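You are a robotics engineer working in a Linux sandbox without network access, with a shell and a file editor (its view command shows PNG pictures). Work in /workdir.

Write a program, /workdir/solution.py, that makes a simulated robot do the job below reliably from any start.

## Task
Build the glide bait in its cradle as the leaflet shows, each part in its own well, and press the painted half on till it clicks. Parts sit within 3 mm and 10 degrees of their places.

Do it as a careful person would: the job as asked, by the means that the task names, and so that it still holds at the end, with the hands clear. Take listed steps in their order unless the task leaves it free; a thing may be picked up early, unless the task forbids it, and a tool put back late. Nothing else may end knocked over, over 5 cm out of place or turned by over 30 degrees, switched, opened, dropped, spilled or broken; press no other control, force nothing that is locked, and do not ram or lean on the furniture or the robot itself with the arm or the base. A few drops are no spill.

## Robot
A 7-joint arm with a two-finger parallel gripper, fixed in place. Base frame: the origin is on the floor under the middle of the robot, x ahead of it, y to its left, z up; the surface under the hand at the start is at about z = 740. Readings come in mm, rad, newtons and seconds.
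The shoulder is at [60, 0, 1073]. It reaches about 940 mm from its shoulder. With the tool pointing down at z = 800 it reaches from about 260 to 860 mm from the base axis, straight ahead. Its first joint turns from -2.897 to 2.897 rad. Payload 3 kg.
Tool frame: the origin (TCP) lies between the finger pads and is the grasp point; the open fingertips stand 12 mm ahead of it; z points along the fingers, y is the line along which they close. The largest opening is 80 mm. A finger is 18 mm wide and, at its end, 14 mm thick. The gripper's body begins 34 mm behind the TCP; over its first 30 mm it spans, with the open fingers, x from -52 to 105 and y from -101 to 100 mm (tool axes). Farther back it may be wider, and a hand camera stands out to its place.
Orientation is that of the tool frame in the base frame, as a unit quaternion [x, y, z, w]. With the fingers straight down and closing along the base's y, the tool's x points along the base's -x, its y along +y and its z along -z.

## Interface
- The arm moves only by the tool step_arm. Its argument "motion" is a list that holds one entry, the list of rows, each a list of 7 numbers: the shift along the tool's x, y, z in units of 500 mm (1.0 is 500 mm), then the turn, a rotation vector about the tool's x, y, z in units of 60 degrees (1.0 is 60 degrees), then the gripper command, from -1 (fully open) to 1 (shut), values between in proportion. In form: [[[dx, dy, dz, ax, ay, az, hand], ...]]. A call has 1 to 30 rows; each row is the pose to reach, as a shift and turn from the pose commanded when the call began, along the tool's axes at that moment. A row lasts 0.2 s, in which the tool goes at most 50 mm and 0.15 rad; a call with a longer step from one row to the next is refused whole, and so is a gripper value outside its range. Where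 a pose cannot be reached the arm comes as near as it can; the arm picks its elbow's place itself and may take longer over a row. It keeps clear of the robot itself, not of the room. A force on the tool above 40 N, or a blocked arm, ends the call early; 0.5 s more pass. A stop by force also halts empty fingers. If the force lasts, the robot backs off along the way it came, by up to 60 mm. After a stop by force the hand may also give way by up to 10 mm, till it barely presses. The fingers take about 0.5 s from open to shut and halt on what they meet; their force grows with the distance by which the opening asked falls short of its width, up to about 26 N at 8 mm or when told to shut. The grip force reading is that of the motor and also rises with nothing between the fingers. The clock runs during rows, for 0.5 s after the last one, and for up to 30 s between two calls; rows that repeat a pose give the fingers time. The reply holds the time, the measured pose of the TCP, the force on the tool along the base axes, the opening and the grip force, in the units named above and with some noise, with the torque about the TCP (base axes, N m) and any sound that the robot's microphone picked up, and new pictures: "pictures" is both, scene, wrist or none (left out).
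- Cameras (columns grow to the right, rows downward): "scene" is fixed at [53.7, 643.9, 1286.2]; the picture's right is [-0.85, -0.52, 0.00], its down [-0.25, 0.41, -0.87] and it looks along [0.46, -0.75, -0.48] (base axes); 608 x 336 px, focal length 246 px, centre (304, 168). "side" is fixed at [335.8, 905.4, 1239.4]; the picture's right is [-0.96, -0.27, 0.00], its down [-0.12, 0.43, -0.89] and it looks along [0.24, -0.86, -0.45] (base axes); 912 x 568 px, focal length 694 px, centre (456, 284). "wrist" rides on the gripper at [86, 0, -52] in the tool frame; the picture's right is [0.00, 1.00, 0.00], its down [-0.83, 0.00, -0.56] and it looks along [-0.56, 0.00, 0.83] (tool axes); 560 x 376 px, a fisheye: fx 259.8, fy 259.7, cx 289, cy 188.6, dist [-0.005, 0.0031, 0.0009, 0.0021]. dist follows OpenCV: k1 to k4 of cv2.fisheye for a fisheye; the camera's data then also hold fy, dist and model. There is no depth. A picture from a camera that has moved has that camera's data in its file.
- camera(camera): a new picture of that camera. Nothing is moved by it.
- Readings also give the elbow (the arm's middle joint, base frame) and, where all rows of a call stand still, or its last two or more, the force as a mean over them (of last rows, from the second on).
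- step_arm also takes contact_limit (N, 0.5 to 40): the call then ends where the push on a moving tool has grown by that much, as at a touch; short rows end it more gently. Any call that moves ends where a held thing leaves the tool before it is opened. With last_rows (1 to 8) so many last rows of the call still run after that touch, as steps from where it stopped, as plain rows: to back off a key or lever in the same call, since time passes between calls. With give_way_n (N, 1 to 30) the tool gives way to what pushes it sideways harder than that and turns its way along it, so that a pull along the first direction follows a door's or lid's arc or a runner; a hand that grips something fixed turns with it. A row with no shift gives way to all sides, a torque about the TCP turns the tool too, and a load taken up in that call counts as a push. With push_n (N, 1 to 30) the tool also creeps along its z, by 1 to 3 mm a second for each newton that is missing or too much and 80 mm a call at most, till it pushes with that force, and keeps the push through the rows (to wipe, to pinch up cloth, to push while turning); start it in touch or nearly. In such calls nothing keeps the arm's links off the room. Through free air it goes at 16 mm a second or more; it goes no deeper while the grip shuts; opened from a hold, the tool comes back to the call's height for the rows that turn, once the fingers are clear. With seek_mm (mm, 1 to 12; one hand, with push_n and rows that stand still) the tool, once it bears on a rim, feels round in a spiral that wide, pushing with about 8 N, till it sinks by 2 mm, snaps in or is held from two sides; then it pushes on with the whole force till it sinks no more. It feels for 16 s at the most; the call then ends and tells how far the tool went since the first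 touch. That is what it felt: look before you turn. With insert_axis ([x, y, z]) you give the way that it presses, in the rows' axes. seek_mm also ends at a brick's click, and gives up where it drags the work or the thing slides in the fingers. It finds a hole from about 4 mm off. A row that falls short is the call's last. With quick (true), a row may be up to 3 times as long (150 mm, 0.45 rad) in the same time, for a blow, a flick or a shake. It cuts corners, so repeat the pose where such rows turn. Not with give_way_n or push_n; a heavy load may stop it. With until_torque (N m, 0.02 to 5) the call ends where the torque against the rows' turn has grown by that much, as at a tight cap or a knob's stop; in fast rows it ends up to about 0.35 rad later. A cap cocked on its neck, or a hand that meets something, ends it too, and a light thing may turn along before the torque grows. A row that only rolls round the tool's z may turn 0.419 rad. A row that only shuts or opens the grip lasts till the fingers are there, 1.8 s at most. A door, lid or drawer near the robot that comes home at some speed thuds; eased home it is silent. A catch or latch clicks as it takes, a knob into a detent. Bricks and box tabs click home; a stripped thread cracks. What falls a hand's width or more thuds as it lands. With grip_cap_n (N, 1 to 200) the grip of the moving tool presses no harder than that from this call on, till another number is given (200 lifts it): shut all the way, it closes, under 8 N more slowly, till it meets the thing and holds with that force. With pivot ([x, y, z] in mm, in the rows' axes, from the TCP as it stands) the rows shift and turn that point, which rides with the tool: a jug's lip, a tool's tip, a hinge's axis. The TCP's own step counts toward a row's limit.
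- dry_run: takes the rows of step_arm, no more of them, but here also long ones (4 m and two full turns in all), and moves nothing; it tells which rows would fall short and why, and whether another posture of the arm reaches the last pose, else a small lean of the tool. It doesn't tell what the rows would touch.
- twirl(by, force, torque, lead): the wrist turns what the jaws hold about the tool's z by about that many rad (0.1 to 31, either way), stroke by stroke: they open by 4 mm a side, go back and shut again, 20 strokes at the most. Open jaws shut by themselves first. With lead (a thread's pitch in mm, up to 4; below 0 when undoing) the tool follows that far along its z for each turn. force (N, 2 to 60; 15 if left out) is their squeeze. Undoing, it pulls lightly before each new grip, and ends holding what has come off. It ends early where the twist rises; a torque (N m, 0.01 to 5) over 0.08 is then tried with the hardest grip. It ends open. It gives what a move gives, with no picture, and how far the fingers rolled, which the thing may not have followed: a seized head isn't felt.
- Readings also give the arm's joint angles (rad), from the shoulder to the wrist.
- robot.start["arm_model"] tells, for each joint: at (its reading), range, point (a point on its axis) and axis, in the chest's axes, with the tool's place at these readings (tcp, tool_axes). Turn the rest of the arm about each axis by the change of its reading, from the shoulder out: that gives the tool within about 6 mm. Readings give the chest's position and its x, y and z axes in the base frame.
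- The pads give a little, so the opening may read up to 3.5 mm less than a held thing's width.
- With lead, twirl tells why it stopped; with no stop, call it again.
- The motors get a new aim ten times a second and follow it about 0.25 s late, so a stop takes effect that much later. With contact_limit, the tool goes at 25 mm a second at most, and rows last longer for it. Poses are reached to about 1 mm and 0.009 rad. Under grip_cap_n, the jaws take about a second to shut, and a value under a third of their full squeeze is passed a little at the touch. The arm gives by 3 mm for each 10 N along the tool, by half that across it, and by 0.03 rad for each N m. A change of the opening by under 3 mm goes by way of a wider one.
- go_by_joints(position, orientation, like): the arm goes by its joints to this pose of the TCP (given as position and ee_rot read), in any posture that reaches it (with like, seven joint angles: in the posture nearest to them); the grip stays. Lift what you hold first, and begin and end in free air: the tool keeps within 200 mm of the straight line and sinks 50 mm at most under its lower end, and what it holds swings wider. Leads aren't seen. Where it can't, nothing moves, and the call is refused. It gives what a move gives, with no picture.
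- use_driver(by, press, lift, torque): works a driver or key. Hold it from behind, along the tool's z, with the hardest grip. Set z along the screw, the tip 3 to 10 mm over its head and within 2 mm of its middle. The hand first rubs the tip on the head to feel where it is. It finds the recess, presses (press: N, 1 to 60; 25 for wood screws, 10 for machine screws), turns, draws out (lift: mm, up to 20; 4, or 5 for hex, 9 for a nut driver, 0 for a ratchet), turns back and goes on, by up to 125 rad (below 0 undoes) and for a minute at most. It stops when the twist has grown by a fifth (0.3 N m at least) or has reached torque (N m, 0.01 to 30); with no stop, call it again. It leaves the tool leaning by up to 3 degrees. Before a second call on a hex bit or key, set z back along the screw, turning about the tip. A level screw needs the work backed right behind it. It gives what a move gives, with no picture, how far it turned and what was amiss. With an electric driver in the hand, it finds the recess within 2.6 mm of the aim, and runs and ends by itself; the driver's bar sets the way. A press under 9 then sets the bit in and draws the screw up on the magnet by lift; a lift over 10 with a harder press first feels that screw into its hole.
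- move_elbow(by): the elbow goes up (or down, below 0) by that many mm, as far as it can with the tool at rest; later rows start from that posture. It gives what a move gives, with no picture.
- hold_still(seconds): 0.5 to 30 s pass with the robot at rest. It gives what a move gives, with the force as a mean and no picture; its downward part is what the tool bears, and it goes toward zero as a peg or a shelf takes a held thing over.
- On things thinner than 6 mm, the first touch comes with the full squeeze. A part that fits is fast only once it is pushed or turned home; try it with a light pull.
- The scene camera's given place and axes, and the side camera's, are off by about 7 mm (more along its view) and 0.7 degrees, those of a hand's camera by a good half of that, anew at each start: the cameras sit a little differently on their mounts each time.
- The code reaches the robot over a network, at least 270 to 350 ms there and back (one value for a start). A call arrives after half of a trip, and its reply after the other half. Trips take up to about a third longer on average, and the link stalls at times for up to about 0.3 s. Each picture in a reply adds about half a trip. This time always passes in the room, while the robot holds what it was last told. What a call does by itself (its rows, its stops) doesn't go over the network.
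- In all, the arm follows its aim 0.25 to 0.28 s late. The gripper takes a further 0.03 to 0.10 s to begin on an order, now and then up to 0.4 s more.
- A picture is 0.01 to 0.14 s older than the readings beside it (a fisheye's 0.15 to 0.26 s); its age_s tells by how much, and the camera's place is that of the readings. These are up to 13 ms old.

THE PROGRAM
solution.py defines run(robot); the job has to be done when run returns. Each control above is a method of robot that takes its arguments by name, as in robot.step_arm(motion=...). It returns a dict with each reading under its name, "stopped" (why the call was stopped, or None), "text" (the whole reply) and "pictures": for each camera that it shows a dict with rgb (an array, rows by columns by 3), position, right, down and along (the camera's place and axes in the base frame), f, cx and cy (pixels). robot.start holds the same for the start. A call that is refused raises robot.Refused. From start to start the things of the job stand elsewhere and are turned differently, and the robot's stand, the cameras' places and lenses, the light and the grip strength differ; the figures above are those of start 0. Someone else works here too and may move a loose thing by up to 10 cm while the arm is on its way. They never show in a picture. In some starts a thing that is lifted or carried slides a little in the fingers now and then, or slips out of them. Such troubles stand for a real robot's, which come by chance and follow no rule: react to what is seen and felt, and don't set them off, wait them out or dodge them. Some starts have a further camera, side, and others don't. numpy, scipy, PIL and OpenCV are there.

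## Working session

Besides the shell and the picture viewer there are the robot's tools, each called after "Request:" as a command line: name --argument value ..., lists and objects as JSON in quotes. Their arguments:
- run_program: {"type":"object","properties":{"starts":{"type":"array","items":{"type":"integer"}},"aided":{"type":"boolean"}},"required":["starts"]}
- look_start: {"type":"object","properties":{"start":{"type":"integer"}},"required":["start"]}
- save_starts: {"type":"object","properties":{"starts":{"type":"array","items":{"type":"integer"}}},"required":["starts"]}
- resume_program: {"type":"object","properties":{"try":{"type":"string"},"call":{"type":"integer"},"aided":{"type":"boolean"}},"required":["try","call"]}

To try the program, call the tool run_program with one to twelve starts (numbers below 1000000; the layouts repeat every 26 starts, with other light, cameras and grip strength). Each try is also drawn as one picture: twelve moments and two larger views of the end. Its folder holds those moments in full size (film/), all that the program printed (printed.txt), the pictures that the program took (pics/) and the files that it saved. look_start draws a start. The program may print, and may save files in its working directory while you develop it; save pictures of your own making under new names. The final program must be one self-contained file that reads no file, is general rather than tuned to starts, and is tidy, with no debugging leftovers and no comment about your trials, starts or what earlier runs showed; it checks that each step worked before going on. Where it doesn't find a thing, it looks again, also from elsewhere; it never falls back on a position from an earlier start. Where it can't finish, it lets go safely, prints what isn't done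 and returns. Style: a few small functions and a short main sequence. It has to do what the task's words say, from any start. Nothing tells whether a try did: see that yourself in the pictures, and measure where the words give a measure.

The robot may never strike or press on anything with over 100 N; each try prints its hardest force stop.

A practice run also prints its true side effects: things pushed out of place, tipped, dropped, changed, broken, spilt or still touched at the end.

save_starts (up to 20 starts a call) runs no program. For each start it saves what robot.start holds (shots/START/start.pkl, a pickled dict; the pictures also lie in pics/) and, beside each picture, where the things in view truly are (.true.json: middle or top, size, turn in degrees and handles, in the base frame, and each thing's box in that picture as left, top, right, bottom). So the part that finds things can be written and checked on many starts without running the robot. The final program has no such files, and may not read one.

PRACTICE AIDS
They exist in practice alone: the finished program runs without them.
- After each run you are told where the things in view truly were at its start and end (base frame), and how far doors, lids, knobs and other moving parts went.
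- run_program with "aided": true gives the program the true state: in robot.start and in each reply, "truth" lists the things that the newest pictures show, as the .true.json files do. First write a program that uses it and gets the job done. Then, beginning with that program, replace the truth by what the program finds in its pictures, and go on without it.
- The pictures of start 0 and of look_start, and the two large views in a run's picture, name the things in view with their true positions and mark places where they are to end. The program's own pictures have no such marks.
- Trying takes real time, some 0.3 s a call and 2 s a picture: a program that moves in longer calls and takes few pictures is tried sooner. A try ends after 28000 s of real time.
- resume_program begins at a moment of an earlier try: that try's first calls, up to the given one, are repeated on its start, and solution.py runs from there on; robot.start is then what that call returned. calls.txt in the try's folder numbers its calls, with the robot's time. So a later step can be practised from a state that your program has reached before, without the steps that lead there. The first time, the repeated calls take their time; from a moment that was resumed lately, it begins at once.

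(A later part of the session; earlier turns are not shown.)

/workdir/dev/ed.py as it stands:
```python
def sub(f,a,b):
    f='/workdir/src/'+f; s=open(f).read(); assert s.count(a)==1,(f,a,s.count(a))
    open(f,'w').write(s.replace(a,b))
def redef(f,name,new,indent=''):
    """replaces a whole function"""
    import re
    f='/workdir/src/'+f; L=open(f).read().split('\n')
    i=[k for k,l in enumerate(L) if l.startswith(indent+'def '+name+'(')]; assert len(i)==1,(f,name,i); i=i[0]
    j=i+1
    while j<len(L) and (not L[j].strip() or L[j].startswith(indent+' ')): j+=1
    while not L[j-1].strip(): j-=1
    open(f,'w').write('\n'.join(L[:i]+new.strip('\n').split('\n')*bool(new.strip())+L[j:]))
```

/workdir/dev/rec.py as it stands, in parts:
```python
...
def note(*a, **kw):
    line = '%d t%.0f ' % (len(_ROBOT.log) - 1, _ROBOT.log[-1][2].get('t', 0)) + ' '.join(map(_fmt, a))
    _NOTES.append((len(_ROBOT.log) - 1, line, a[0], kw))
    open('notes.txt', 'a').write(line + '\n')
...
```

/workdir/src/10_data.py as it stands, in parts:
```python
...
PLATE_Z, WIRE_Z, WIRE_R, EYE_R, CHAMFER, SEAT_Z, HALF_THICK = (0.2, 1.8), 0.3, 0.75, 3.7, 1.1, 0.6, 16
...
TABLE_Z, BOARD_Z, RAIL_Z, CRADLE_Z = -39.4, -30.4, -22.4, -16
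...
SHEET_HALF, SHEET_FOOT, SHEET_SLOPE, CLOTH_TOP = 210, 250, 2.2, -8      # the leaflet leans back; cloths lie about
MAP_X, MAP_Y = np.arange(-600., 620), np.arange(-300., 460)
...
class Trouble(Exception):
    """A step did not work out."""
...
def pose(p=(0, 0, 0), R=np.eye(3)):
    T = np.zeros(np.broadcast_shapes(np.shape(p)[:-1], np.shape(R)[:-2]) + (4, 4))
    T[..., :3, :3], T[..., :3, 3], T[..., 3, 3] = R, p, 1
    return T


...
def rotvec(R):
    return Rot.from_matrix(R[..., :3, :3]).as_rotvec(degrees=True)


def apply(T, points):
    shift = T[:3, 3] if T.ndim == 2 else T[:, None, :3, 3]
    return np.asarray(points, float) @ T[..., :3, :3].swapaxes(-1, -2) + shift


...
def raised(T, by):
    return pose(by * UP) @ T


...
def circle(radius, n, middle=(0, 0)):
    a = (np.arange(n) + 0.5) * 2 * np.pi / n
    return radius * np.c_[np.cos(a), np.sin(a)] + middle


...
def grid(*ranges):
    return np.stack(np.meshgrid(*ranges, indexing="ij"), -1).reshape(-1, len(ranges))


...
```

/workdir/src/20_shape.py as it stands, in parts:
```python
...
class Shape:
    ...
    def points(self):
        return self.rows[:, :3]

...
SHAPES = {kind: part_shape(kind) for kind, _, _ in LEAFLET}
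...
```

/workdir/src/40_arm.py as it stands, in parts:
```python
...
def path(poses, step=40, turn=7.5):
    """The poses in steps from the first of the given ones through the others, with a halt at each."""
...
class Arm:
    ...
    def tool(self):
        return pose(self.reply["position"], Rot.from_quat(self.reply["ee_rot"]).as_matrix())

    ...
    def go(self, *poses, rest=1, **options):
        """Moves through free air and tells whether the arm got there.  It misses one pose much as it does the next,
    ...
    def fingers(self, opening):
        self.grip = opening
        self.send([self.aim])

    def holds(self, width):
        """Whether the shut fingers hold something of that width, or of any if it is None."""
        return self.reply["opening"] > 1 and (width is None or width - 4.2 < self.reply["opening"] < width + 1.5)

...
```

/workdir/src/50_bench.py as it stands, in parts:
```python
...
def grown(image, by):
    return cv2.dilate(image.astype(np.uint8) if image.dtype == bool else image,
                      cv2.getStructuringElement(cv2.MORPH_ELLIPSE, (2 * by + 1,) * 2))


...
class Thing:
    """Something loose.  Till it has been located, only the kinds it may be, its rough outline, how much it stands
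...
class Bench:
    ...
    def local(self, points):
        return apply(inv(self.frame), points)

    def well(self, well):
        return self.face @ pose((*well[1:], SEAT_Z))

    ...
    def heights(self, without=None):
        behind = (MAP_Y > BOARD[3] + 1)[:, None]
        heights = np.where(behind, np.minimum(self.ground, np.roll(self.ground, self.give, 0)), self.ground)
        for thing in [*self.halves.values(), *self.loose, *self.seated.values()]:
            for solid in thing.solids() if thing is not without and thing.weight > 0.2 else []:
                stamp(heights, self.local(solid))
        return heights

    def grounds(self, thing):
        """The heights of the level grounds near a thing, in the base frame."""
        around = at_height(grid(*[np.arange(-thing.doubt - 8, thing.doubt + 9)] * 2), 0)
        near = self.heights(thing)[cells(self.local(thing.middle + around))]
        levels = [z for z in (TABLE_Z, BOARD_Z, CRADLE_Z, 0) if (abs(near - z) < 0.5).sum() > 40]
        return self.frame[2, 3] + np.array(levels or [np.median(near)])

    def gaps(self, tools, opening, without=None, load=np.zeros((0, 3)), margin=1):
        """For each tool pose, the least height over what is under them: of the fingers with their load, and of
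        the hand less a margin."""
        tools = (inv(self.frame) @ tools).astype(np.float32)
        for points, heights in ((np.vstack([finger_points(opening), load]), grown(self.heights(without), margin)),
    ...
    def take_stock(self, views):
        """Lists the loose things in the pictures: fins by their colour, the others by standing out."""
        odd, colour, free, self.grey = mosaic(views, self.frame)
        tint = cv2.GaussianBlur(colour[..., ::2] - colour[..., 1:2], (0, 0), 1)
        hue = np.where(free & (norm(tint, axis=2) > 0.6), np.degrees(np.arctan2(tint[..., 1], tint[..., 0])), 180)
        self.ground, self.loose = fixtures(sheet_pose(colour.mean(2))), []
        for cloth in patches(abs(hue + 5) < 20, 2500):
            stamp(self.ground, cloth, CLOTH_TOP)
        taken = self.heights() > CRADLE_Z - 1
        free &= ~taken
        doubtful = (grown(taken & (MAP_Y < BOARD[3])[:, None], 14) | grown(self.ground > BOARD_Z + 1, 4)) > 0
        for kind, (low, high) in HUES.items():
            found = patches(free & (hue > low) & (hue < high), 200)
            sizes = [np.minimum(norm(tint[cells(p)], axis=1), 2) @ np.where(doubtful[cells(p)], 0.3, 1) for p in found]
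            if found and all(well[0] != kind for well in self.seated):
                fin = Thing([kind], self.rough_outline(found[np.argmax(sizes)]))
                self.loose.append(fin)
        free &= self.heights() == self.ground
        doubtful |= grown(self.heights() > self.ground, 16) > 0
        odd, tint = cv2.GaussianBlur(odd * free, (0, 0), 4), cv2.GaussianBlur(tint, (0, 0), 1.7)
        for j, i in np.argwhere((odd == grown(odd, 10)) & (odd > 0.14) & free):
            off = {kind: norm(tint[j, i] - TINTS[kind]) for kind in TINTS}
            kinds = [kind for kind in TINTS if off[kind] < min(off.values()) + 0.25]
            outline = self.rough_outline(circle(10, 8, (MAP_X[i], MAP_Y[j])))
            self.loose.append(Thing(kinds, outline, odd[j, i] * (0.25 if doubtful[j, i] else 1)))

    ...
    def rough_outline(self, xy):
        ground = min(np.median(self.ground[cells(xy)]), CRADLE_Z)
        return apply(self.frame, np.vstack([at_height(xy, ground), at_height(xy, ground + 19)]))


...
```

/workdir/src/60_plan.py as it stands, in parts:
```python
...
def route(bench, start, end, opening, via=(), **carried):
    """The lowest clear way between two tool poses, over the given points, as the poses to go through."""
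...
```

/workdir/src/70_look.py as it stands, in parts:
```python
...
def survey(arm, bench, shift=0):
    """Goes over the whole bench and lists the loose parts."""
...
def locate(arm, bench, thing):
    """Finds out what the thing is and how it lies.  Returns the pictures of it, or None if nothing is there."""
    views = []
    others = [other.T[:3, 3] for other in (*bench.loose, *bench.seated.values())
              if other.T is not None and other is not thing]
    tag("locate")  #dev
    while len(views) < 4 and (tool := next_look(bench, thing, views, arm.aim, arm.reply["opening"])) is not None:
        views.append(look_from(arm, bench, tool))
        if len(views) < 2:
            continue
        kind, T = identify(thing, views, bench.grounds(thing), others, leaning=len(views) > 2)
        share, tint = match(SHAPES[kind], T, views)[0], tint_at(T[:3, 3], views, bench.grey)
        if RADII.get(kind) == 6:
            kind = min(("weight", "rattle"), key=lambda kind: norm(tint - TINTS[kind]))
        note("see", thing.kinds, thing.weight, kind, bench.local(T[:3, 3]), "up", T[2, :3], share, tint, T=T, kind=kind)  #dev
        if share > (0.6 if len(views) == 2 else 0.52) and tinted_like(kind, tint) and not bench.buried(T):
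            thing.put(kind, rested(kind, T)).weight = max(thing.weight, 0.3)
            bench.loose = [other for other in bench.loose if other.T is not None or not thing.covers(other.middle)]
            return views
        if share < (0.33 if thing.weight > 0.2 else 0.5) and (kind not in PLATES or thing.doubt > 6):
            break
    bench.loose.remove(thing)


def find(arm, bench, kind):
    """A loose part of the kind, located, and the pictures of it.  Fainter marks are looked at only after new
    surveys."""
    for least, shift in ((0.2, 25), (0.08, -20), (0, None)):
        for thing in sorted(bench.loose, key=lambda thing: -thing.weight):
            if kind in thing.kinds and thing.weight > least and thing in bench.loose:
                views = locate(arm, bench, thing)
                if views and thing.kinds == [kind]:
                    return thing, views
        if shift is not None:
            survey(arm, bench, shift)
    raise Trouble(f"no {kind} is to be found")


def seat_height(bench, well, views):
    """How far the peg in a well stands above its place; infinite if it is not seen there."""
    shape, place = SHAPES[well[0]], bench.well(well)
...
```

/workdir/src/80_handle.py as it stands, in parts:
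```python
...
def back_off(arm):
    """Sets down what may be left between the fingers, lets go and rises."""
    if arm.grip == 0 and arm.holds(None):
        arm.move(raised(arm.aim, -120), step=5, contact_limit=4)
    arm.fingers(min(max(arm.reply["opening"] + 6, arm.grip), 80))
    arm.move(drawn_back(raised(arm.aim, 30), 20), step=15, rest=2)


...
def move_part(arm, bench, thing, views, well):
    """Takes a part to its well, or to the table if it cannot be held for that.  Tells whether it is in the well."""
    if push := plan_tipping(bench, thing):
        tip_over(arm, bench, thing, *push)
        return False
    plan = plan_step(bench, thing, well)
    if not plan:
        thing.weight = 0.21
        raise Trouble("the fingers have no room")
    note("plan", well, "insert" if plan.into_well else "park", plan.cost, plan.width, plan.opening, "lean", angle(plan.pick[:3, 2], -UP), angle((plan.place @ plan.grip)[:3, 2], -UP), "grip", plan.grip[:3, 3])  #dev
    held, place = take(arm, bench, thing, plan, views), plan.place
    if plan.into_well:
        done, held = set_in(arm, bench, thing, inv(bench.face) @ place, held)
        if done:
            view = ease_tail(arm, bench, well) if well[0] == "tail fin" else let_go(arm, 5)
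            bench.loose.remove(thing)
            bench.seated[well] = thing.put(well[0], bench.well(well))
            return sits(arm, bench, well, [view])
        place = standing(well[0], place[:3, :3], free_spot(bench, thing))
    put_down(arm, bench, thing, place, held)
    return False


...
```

```bash
cd /workdir; python3 - <<'E'
exec(open('/workdir/dev/ed.py').read())
sub('50_bench.py','''        levels = [z for z in (TABLE_Z, BOARD_Z, CRADLE_Z, 0) if (abs(near - z) < 0.5).sum() > 40]
        return self.frame[2, 3] + np.array(levels or [np.median(near)])
''','''        levels = [z for z in (TABLE_Z, BOARD_Z, CRADLE_Z, 0) if (abs(near - z) < 0.5).sum() > 40]
        return self.frame[2, 3] + np.array(levels + [SEAT_Z - 9] * (0 in levels) or [np.median(near)])

    def promise(self, thing):
        """How well worth a look a loose thing is: less so with each failure at its place."""
        return min(thing.weight, 1) * 0.6 ** sum(norm((T[:3, 3] - thing.middle)[:2]) < 25 for T in self.failed)
''')
sub('50_bench.py','''"""The heights of the level grounds near a thing, in the base frame."""''','''"""The heights of the level grounds near a thing, the wells' floors too, in the base frame."""''')
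sub('50_bench.py','''        doubtful |= grown(self.heights() > self.ground, 16) > 0
''','''        doubtful |= (grown(self.heights() > self.ground, 16) > 0) | (MAP_Y > SHEET_FOOT + 35)[:, None]
''')
redef('50_bench.py','mislay','''
    def mislay(self, thing, point, weight=3):
        """Lists a part as lying loose somewhere round a point."""
        thing.outline = self.rough_outline(circle(20, 8, self.local(point)[:2]))
        thing.T, thing.weight, thing.doubt = None, weight, 24
        self.loose = [other for other in self.loose if other is not thing] + [thing]
''','    ')
sub('70_look.py','''share > (0.6 if len(views) == 2 else 0.52) and''','''share > (0.6 if len(views) == 2 or thing.weight < 0.25 else 0.52) and''')
redef('70_look.py','find','''
def find(arm, bench, kind):
    """A loose part of the kind, located, and the pictures of it.  Fainter marks are looked at only after new
    surveys, and last of all the cradle is searched."""
    for least, shift in ((0.2, 25), (0.08, -20), (0, None)):
        for thing in sorted(bench.loose, key=bench.promise, reverse=True):
            if kind in thing.kinds and bench.promise(thing) > least and thing in bench.loose:
                views = locate(arm, bench, thing)
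                if views and thing.kinds == [kind]:
                    return thing, views
        if shift is not None:
            survey(arm, bench, shift)
            for point in grid(np.arange(-125, 126, 50), [-22, 15], [0]):
                bench.mislay(Thing([kind], None), apply(bench.face, point), 0.07)
    raise Trouble(f"no {kind} is to be found")
''')
sub('80_handle.py','''        thing.weight = 0.21
''','''        bench.failed.append(pose(thing.middle))
''')
redef('80_handle.py','fill','''
def recover(arm, bench, thing):
    """After a mishap, looks for the part under the hand or just behind it, if it can be there, then everywhere."""
    under, origin, near = bench.local(arm.tool[:3, 3]), bench.local(thing.middle), True
    if arm.grip == 0 and thing in bench.loose:
        near = arm.holds(None) or norm((under - origin)[:2]) < 40
        if not near and (abs(under[:2]) < (170, 45)).all():
            under[1], near = (under[1] + 45 * np.sign(origin[1])) / 2, True
        bench.mislay(thing, apply(bench.frame, under))
    back_off(arm)
    if thing in bench.loose and not (near and locate(arm, bench, thing)):
        survey(arm, bench)


def fill(arm, bench, well):
    """Gets a part into the well."""
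    for _ in range(10):
        thing, views = find(arm, bench, well[0])
        try:
            if move_part(arm, bench, thing, views, well):
                return
        except Trouble as trouble:
            print(f"{well[0]}: {trouble}")
            note("TROUBLE", well[0], trouble, bench.local(arm.tool[:3, 3]))  #dev
            recover(arm, bench, thing)
    raise Trouble(f"a {well[0]} is not in its well")
''')
E
cat > dev/droptest.py <<'E'


# ---- development only: lets parts fall on the last leg, to practise the recovery
_carry, _dropped, _rng = carry, set(), None
def carry(arm, bench, thing, place, held, via=()):
    global _rng
    _rng = _rng or np.random.default_rng(int(abs(arm.robot.start["position"][0]) * 10))
    n = len(bench.seated)
    if len(via) and n not in _dropped and (n % 2 == _PARITY[0] or n >= 12):
        _dropped.add(n)
        load = apply(held, SHAPES[thing.kinds[0]].points[::3]); end = place @ inv(held)
        way = route(bench, arm.aim, end, arm.reply["opening"], via=via, without=thing, load=load)
        arm.go(*way[:-2], step=30)
        steps = path([arm.aim, *way[-2:]], 30); steps = [*steps, steps[-1], steps[-1]]
        rel = inv(arm.aim) @ np.array(steps); k = _rng.integers(1, 3)
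        rows = np.c_[rel[:, :3, 3] / 500, rotvec(rel) / 60, np.where(np.arange(len(rel)) >= k, 1 - (arm.reply["opening"] + 10) / 40, 1)]
        arm.reply = arm.robot.step_arm(motion=[rows.tolist()]); arm.aim = arm.tool
        note("DROP", thing.kinds[0], k, [round(float(bench.local(s[:3, 3])[1])) for s in steps[:4]])
        arm.grip = arm.reply["opening"]; arm.go(raised(arm.aim, 25)); arm.fingers(0)
        raise Trouble("dropped")
    return _carry(arm, bench, thing, place, held, via)
_PARITY = [0]
_gb = get_bearings
def get_bearings(arm):
    _PARITY[0] = int(arm.robot.start["position"][1] > 150)
    return _gb(arm)
E
dev/build.sh dev/droptest.py dev/rec.py
```

```text
1743 solution.py
```

```bash
cd /workdir && ls && ls src dev && wc -l src/*.py solution.py && cat dev/droptest.py && cat dev/rec.py
```

```text
__pycache__
dev
pics
runs
shots
solution.py
src
start0
truthsum.py
truthsum2.py
dev:
aimerr.py
base.py
base2.py
brief.py
build.sh
c3.py
cache
cam.py
collect1.py
droptest.py
ed.py
fins.py
insexp.py
model.py
ns.py
old
outline.npy
planes.pkl
plantest.py
probe.py
rec.py
res3.pkl
resume.py
settle.py
sheet.py
truth.py
wells.py
wells3.pkl

src:
10_data.py
20_shape.py
30_view.py
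32_find.py
40_arm.py
50_bench.py
60_plan.py
70_look.py
80_handle.py
90_halves.py
   177 src/10_data.py
   114 src/20_shape.py
   153 src/30_view.py
   147 src/32_find.py
   116 src/40_arm.py
   198 src/50_bench.py
   242 src/60_plan.py
   181 src/70_look.py
   230 src/80_handle.py
   115 src/90_halves.py
  1743 solution.py
  3416 total


# ---- development only: lets parts fall on the last leg, to practise the recovery
_carry, _dropped, _rng = carry, set(), None
def carry(arm, bench, thing, place, held, via=()):
    global _rng
    _rng = _rng or np.random.default_rng(int(abs(arm.robot.start["position"][0]) * 10))
    n = len(bench.seated)
    if len(via) and n not in _dropped and (n % 2 == _PARITY[0] or n >= 12):
        _dropped.add(n)
        load = apply(held, SHAPES[thing.kinds[0]].points[::3]); end = place @ inv(held)
        way = route(bench, arm.aim, end, arm.reply["opening"], via=via, without=thing, load=load)
        arm.go(*way[:-2], step=30)
        steps = path([arm.aim, *way[-2:]], 30); steps = [*steps, steps[-1], steps[-1]]
        rel = inv(arm.aim) @ np.array(steps); k = _rng.integers(1, 3)
        rows = np.c_[rel[:, :3, 3] / 500, rotvec(rel) / 60, np.where(np.arange(len(rel)) >= k, 1 - (arm.reply["opening"] + 10) / 40, 1)]
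        arm.reply = arm.robot.step_arm(motion=[rows.tolist()]); arm.aim = arm.tool
        note("DROP", thing.kinds[0], k, [round(float(bench.local(s[:3, 3])[1])) for s in steps[:4]])
        arm.grip = arm.reply["opening"]; arm.go(raised(arm.aim, 25)); arm.fingers(0)
        raise Trouble("dropped")
    return _carry(arm, bench, thing, place, held, via)
_PARITY = [0]
_gb = get_bearings
def get_bearings(arm):
    _PARITY[0] = int(arm.robot.start["position"][1] > 150)
    return _gb(arm)


# ================================================================= development only
import pickle as _pk, traceback as _tb, time as _tm, copy as _cp
np.set_printoptions(suppress=True, linewidth=250, precision=1)
_NOTES, _STATES, _WALL = [], [], 14000
def _fmt(a):
    if isinstance(a, (float, np.floating)): return '%.2f' % a
    if isinstance(a, (tuple, list)): return '(' + ' '.join(map(_fmt, a)) + ')'
    if isinstance(a, np.ndarray) and a.size == 3 and abs(a).max() <= 1.001: return np.array2string(a, precision=2)
    return str(a)
def note(*a, **kw):
    line = '%d t%.0f ' % (len(_ROBOT.log) - 1, _ROBOT.log[-1][2].get('t', 0)) + ' '.join(map(_fmt, a))
    _NOTES.append((len(_ROBOT.log) - 1, line, a[0], kw))
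    open('notes.txt', 'a').write(line + '\n')
def tag(t): _ROBOT.tag = t
def checkpoint(arm, bench):
    f = lambda t: (t.kinds, t.outline, t.weight, t.T)
    _STATES.append(dict(call=len(_ROBOT.log) - 1, mount=arm.mount.copy(), aim=arm.aim, grip=arm.grip, frame=bench.frame, face=bench.face, ground=bench.ground, grey=bench.grey,
                        halves={k: f(t) for k, t in bench.halves.items()}, loose=[f(t) for t in bench.loose], seated={k: f(t) for k, t in bench.seated.items()}))
class _Rec:
    def __init__(s, robot):
        s._r, s.Refused, s.start, s.log, s.tag = robot, robot.Refused, robot.start, [], ''
        s.t0 = _tm.time()
        s._keep('start', {}, robot.start)
    def _keep(s, name, kw, rep):
        r = dict(rep); r['pictures'] = {}
        for c, p in (rep.get('pictures') or {}).items():
            if c == 'wrist':
                p = dict(p); p['rgb'] = cv2.imencode('.png', p['rgb'])[1]; r['pictures'][c] = p
        s.log.append((name, kw, r, s.tag))
    def __getattr__(s, name):
        def call(**kw):
            if _tm.time() - s.t0 > _WALL: raise RuntimeError('wall cap')
            rep = getattr(s._r, name)(**kw); s._keep(name, kw, rep); return rep
        return call
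_run = run
def run(robot):
    global _ROBOT
    r = _ROBOT = _Rec(robot); t = _tm.process_time(); w = _tm.time()
    try: _run(r)
    except Exception: print(_tb.format_exc()[-1500:])
    _pk.dump(r.log, open('log.pkl', 'wb')); _pk.dump((_NOTES, _STATES), open('notes.pkl', 'wb'))
    print('calls', len(r.log) - 1, 'pictures', sum(1 for l in r.log if l[2]['pictures']), 'cpu %.0f wall %.0f' % (_tm.process_time() - t, _tm.time() - w), 'sim', r.log[-1][2].get('t'))
```

```bash
cd /workdir && cat src/80_handle.py
```

```text
# ------------------------------------------------------------------------------------------------- handling
def drawn_back(tool, by=25):
    return tool @ pose((0, 0, -by))


def close_on(arm, tool, width):
    """Brings the open fingers to the pose, shuts them and checks that they hold something of that width."""
    arm.move(tool, step=4, contact_limit=6)
    note("approach", bool(arm.reply["stopped"]), apply(inv(arm.tool), tool[:3, 3]), arm.reply["ft_force"])  #dev
    if norm((arm.tool - tool)[:3, 3]) > 3:
        raise Trouble("the fingers met something on their way")
    arm.fingers(0)
    note("closed", arm.reply["opening"], width, arm.reply["ft_force"])  #dev
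    if not arm.holds(width):
        raise Trouble("the fingers did not close on it as planned")


def take(arm, bench, thing, plan, views):
    """Picks a part up.  Returns its pose in the tool's frame."""
    shape = SHAPES[thing.kinds[0]]
    arm.fingers(plan.opening)
    tag("hover")  #dev
    view = look_from(arm, bench, drawn_back(plan.pick))
    T = fit(shape, thing.T, views + [view], NEAR[2:], (2, 2, 2, 3, 3, 3), between=True)
    note("hover", T[:3, 3] - thing.T[:3, 3], match(shape, T, [view], True), T=T, kind=thing.kinds[0])  #dev
    if match(shape, T, [view], True)[0] < 0.25:
        raise Trouble("it is not where it was")
    tool = pose((T - thing.T)[:3, 3]) @ plan.pick
    bench.failed.append(tool)
    close_on(arm, tool, plan.width)
    bench.failed.pop()
    held = pose(apply(inv(arm.tool), tool[:3, 3]) * (1, 0, 1)) @ inv(plan.grip)
    arm.go(drawn_back(raised(arm.aim, 14), 8), step=10)
    return held


def carry(arm, bench, thing, place, held, via=()):
    """Brings the held thing to a pose.  Returns how it sits in the fingers there, and a picture."""
    load = apply(held, SHAPES[thing.kinds[0]].points[::3])
    tag("carry")  #dev
    view = look_from(arm, bench, place @ inv(held), step=30, via=via, without=thing, load=load)
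    if not arm.holds(None):
        raise Trouble("it slipped out of the fingers")
    return in_hand(thing.kinds[0], held, view), view


def lower(arm, tool, limit):
    """Lowers the tool to a pose, or till it meets that force.  Returns how far short it stays."""
    arm.move(raised(tool, -0.5), step=2.5, contact_limit=limit)
    note("lowered", (arm.tool - tool)[:3, 3], arm.reply["ft_force"], bool(arm.reply["stopped"]))  #dev
    return (arm.tool - tool)[2, 3]


def set_in(arm, bench, thing, seat, held):
    """Lowers the held thing into its seat, a pose in the bait's frame; where it meets a rim, it looks again and
    then tries the points round about.  Tells whether it is in, and how it sits in the fingers."""
    is_part, kind = thing in bench.loose, thing.kinds[0]
    for attempt, aside in enumerate(np.vstack([np.zeros((2, 2)), circle(1.5, 6), circle(2.9, 11)])):
        if attempt in (0, 1, 2, 8):
            via = detour(bench, arm.aim, bench.face @ seat) if is_part and not attempt else ()
            held, view = carry(arm, bench, thing, raised(bench.face @ seat, 17), held, via)
            if is_part:
                bench.follow([view], Thing([], None).put(kind, view.tool @ held))
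        tool = bench.face @ pose((*aside, 0)) @ seat @ inv(held)
        arm.go(raised(tool, 12), step=10)
        if lower(arm, tool, 12 if is_part else 5) < (5.3 if is_part else 3.3):
            return True, held
    bench.failed.append(tool)
    arm.go(raised(arm.aim, 20), step=10)
    return False, held


def let_go(arm, by):
    """Opens the fingers by so much and draws them back.  Returns a picture from there."""
    arm.fingers(min(arm.reply["opening"] + by, 80))
    tag("let go")  #dev
    return arm.picture(drawn_back(arm.aim), step=10)


def put_down(arm, bench, thing, place, held):
    """Sets the held thing down on the bench."""
    held, _ = carry(arm, bench, thing, raised(place, 12), held)
    lower(arm, raised(place @ inv(held), -4), 2.5)
    thing.put(thing.kinds[0], arm.tool @ held).weight = 2
    let_go(arm, 14)


def upright_at(bench, point):
    """The tool's pose with the fingertips at a point of the bait's frame, closing along the bait."""
    tools = bench.face @ pose(np.add(point, TIP * UP), rot(z=np.array([90, 270])) @ DOWN)
    return tools[awkwardness(tools).argmin()]


def press(arm, bench, point, force):
    """Presses with the shut fingertips on a point of the bait's frame.  Returns how far above it they end."""
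    tool = upright_at(bench, point)
    travel(arm, bench, raised(tool, 18))
    arm.fingers(0)
    arm.move(raised(tool, -1 - force / 2), step=1.2, contact_limit=force)
    height = (arm.tool - tool)[2, 3]
    note("pressed", point, height, arm.reply["ft_force"], arm.reply["stopped"])  #dev
    arm.go(raised(tool, 25), step=10)
    return height


def ease_tail(arm, bench, well):
    """The tail fin overhangs and tips out of its well unless its peg leans on the well's front wall.  So it is
    pushed flat and forward, and then let go slowly from under a finger.  Returns a picture of it."""
    tool = upright_at(bench, (*well[1:], 2.8))
    arm.fingers(17)
    if norm((arm.aim - tool)[:3, 3]) < 16:
        tool = tool @ pose(R=rot(z=180 * (angle(arm.aim[:3, 0], tool[:3, 0]) > 90)))
        arm.move(raised(tool, 2), step=2)
    else:
        travel(arm, bench, raised(tool, 24))
        arm.go(raised(tool, 12))
    arm.move(tool, step=0.7, contact_limit=4)
    arm.fingers(0)
    arm.move(pose(-0.8 * bench.face[:3, 0]) @ arm.aim, rest=3)
    arm.fingers(17)
    tag("ease")  #dev
    return arm.picture(raised(arm.aim, 18), step=0.7)


def tip_over(arm, bench, thing, start, end):
    """Pushes a fin over with the shut fingertips."""
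    travel(arm, bench, raised(start, 20))
    arm.fingers(0)
    arm.move(start, end, step=4, contact_limit=6)
    note("tipped", (arm.tool - end)[:3, 3], arm.reply["ft_force"])  #dev
    arm.go(raised(arm.aim, 30), step=10)
    bench.mislay(thing, thing.middle + (end - start)[:3, 3] / 3)


def back_off(arm):
    """Sets down what may be left between the fingers, lets go and rises."""
    if arm.grip == 0 and arm.holds(None):
        arm.move(raised(arm.aim, -120), step=5, contact_limit=4)
    arm.fingers(min(max(arm.reply["opening"] + 6, arm.grip), 80))
    arm.move(drawn_back(raised(arm.aim, 30), 20), step=15, rest=2)


# ------------------------------------------------------------------------------------------------- the parts
def sits(arm, bench, well, views):
    """Makes sure that a part sits in its well, and presses it down if it stands high.  If it does not sit, it is
    listed as loose again."""
    thing = bench.seated[well]
    for attempt in range(8):
        bench.follow(views)
        height = seat_height(bench, well, views)
        if height < SEATED:
            return True
        if attempt and height > 10 or attempt == (7 if well[0] == "tail fin" else 3):
            break
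        if well[0] == "tail fin" and height < 10:
            ease_tail(arm, bench, well)
        elif attempt:
            press(arm, bench, (*well[1:], 9 + SEAT_Z), 5)
        views = look_at(arm, bench, thing, 2)
    bench.mislay(bench.seated.pop(well), thing.T[:3, 3])
    return False


def move_part(arm, bench, thing, views, well):
    """Takes a part to its well, or to the table if it cannot be held for that.  Tells whether it is in the well."""
    if push := plan_tipping(bench, thing):
        tip_over(arm, bench, thing, *push)
        return False
    plan = plan_step(bench, thing, well)
    if not plan:
        bench.failed.append(pose(thing.middle))
        raise Trouble("the fingers have no room")
    note("plan", well, "insert" if plan.into_well else "park", plan.cost, plan.width, plan.opening, "lean", angle(plan.pick[:3, 2], -UP), angle((plan.place @ plan.grip)[:3, 2], -UP), "grip", plan.grip[:3, 3])  #dev
    held, place = take(arm, bench, thing, plan, views), plan.place
    if plan.into_well:
        done, held = set_in(arm, bench, thing, inv(bench.face) @ place, held)
        if done:
            view = ease_tail(arm, bench, well) if well[0] == "tail fin" else let_go(arm, 5)
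            bench.loose.remove(thing)
            bench.seated[well] = thing.put(well[0], bench.well(well))
            return sits(arm, bench, well, [view])
        place = standing(well[0], place[:3, :3], free_spot(bench, thing))
    put_down(arm, bench, thing, place, held)
    return False


def recover(arm, bench, thing):
    """After a mishap, looks for the part under the hand or just behind it, if it can be there, then everywhere."""
    under, origin, near = bench.local(arm.tool[:3, 3]), bench.local(thing.middle), True
    if arm.grip == 0 and thing in bench.loose:
        near = arm.holds(None) or norm((under - origin)[:2]) < 40
        if not near and (abs(under[:2]) < (170, 45)).all():
            under[1], near = (under[1] + 45 * np.sign(origin[1])) / 2, True
        bench.mislay(thing, apply(bench.frame, under))
    back_off(arm)
    if thing in bench.loose and not (near and locate(arm, bench, thing)):
        survey(arm, bench)


def fill(arm, bench, well):
    """Gets a part into the well."""
    for _ in range(10):
        thing, views = find(arm, bench, well[0])
        try:
            if move_part(arm, bench, thing, views, well):
                return
        except Trouble as trouble:
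            print(f"{well[0]}: {trouble}")
            note("TROUBLE", well[0], trouble, bench.local(arm.tool[:3, 3]))  #dev
            recover(arm, bench, thing)
    raise Trouble(f"a {well[0]} is not in its well")


def fill_all(arm, bench):
    """Fills the wells in the leaflet's order and goes over them all once more."""
    for _ in range(3):
        for well in LEAFLET:
            if well not in bench.seated:
                checkpoint(arm, bench)  #dev
                fill(arm, bench, well)
        checkpoint(arm, bench)  #dev
        tag("check")  #dev
        views = look_over(arm, bench, bench.face, 4)
        if not bench.follow(views):
            raise Trouble("the lower half has left the cradle")
        if all([seat_height(bench, well, views) < SEATED or sits(arm, bench, well, views) for well in LEAFLET]):
            return
    raise Trouble("not all parts sit in their wells")
```

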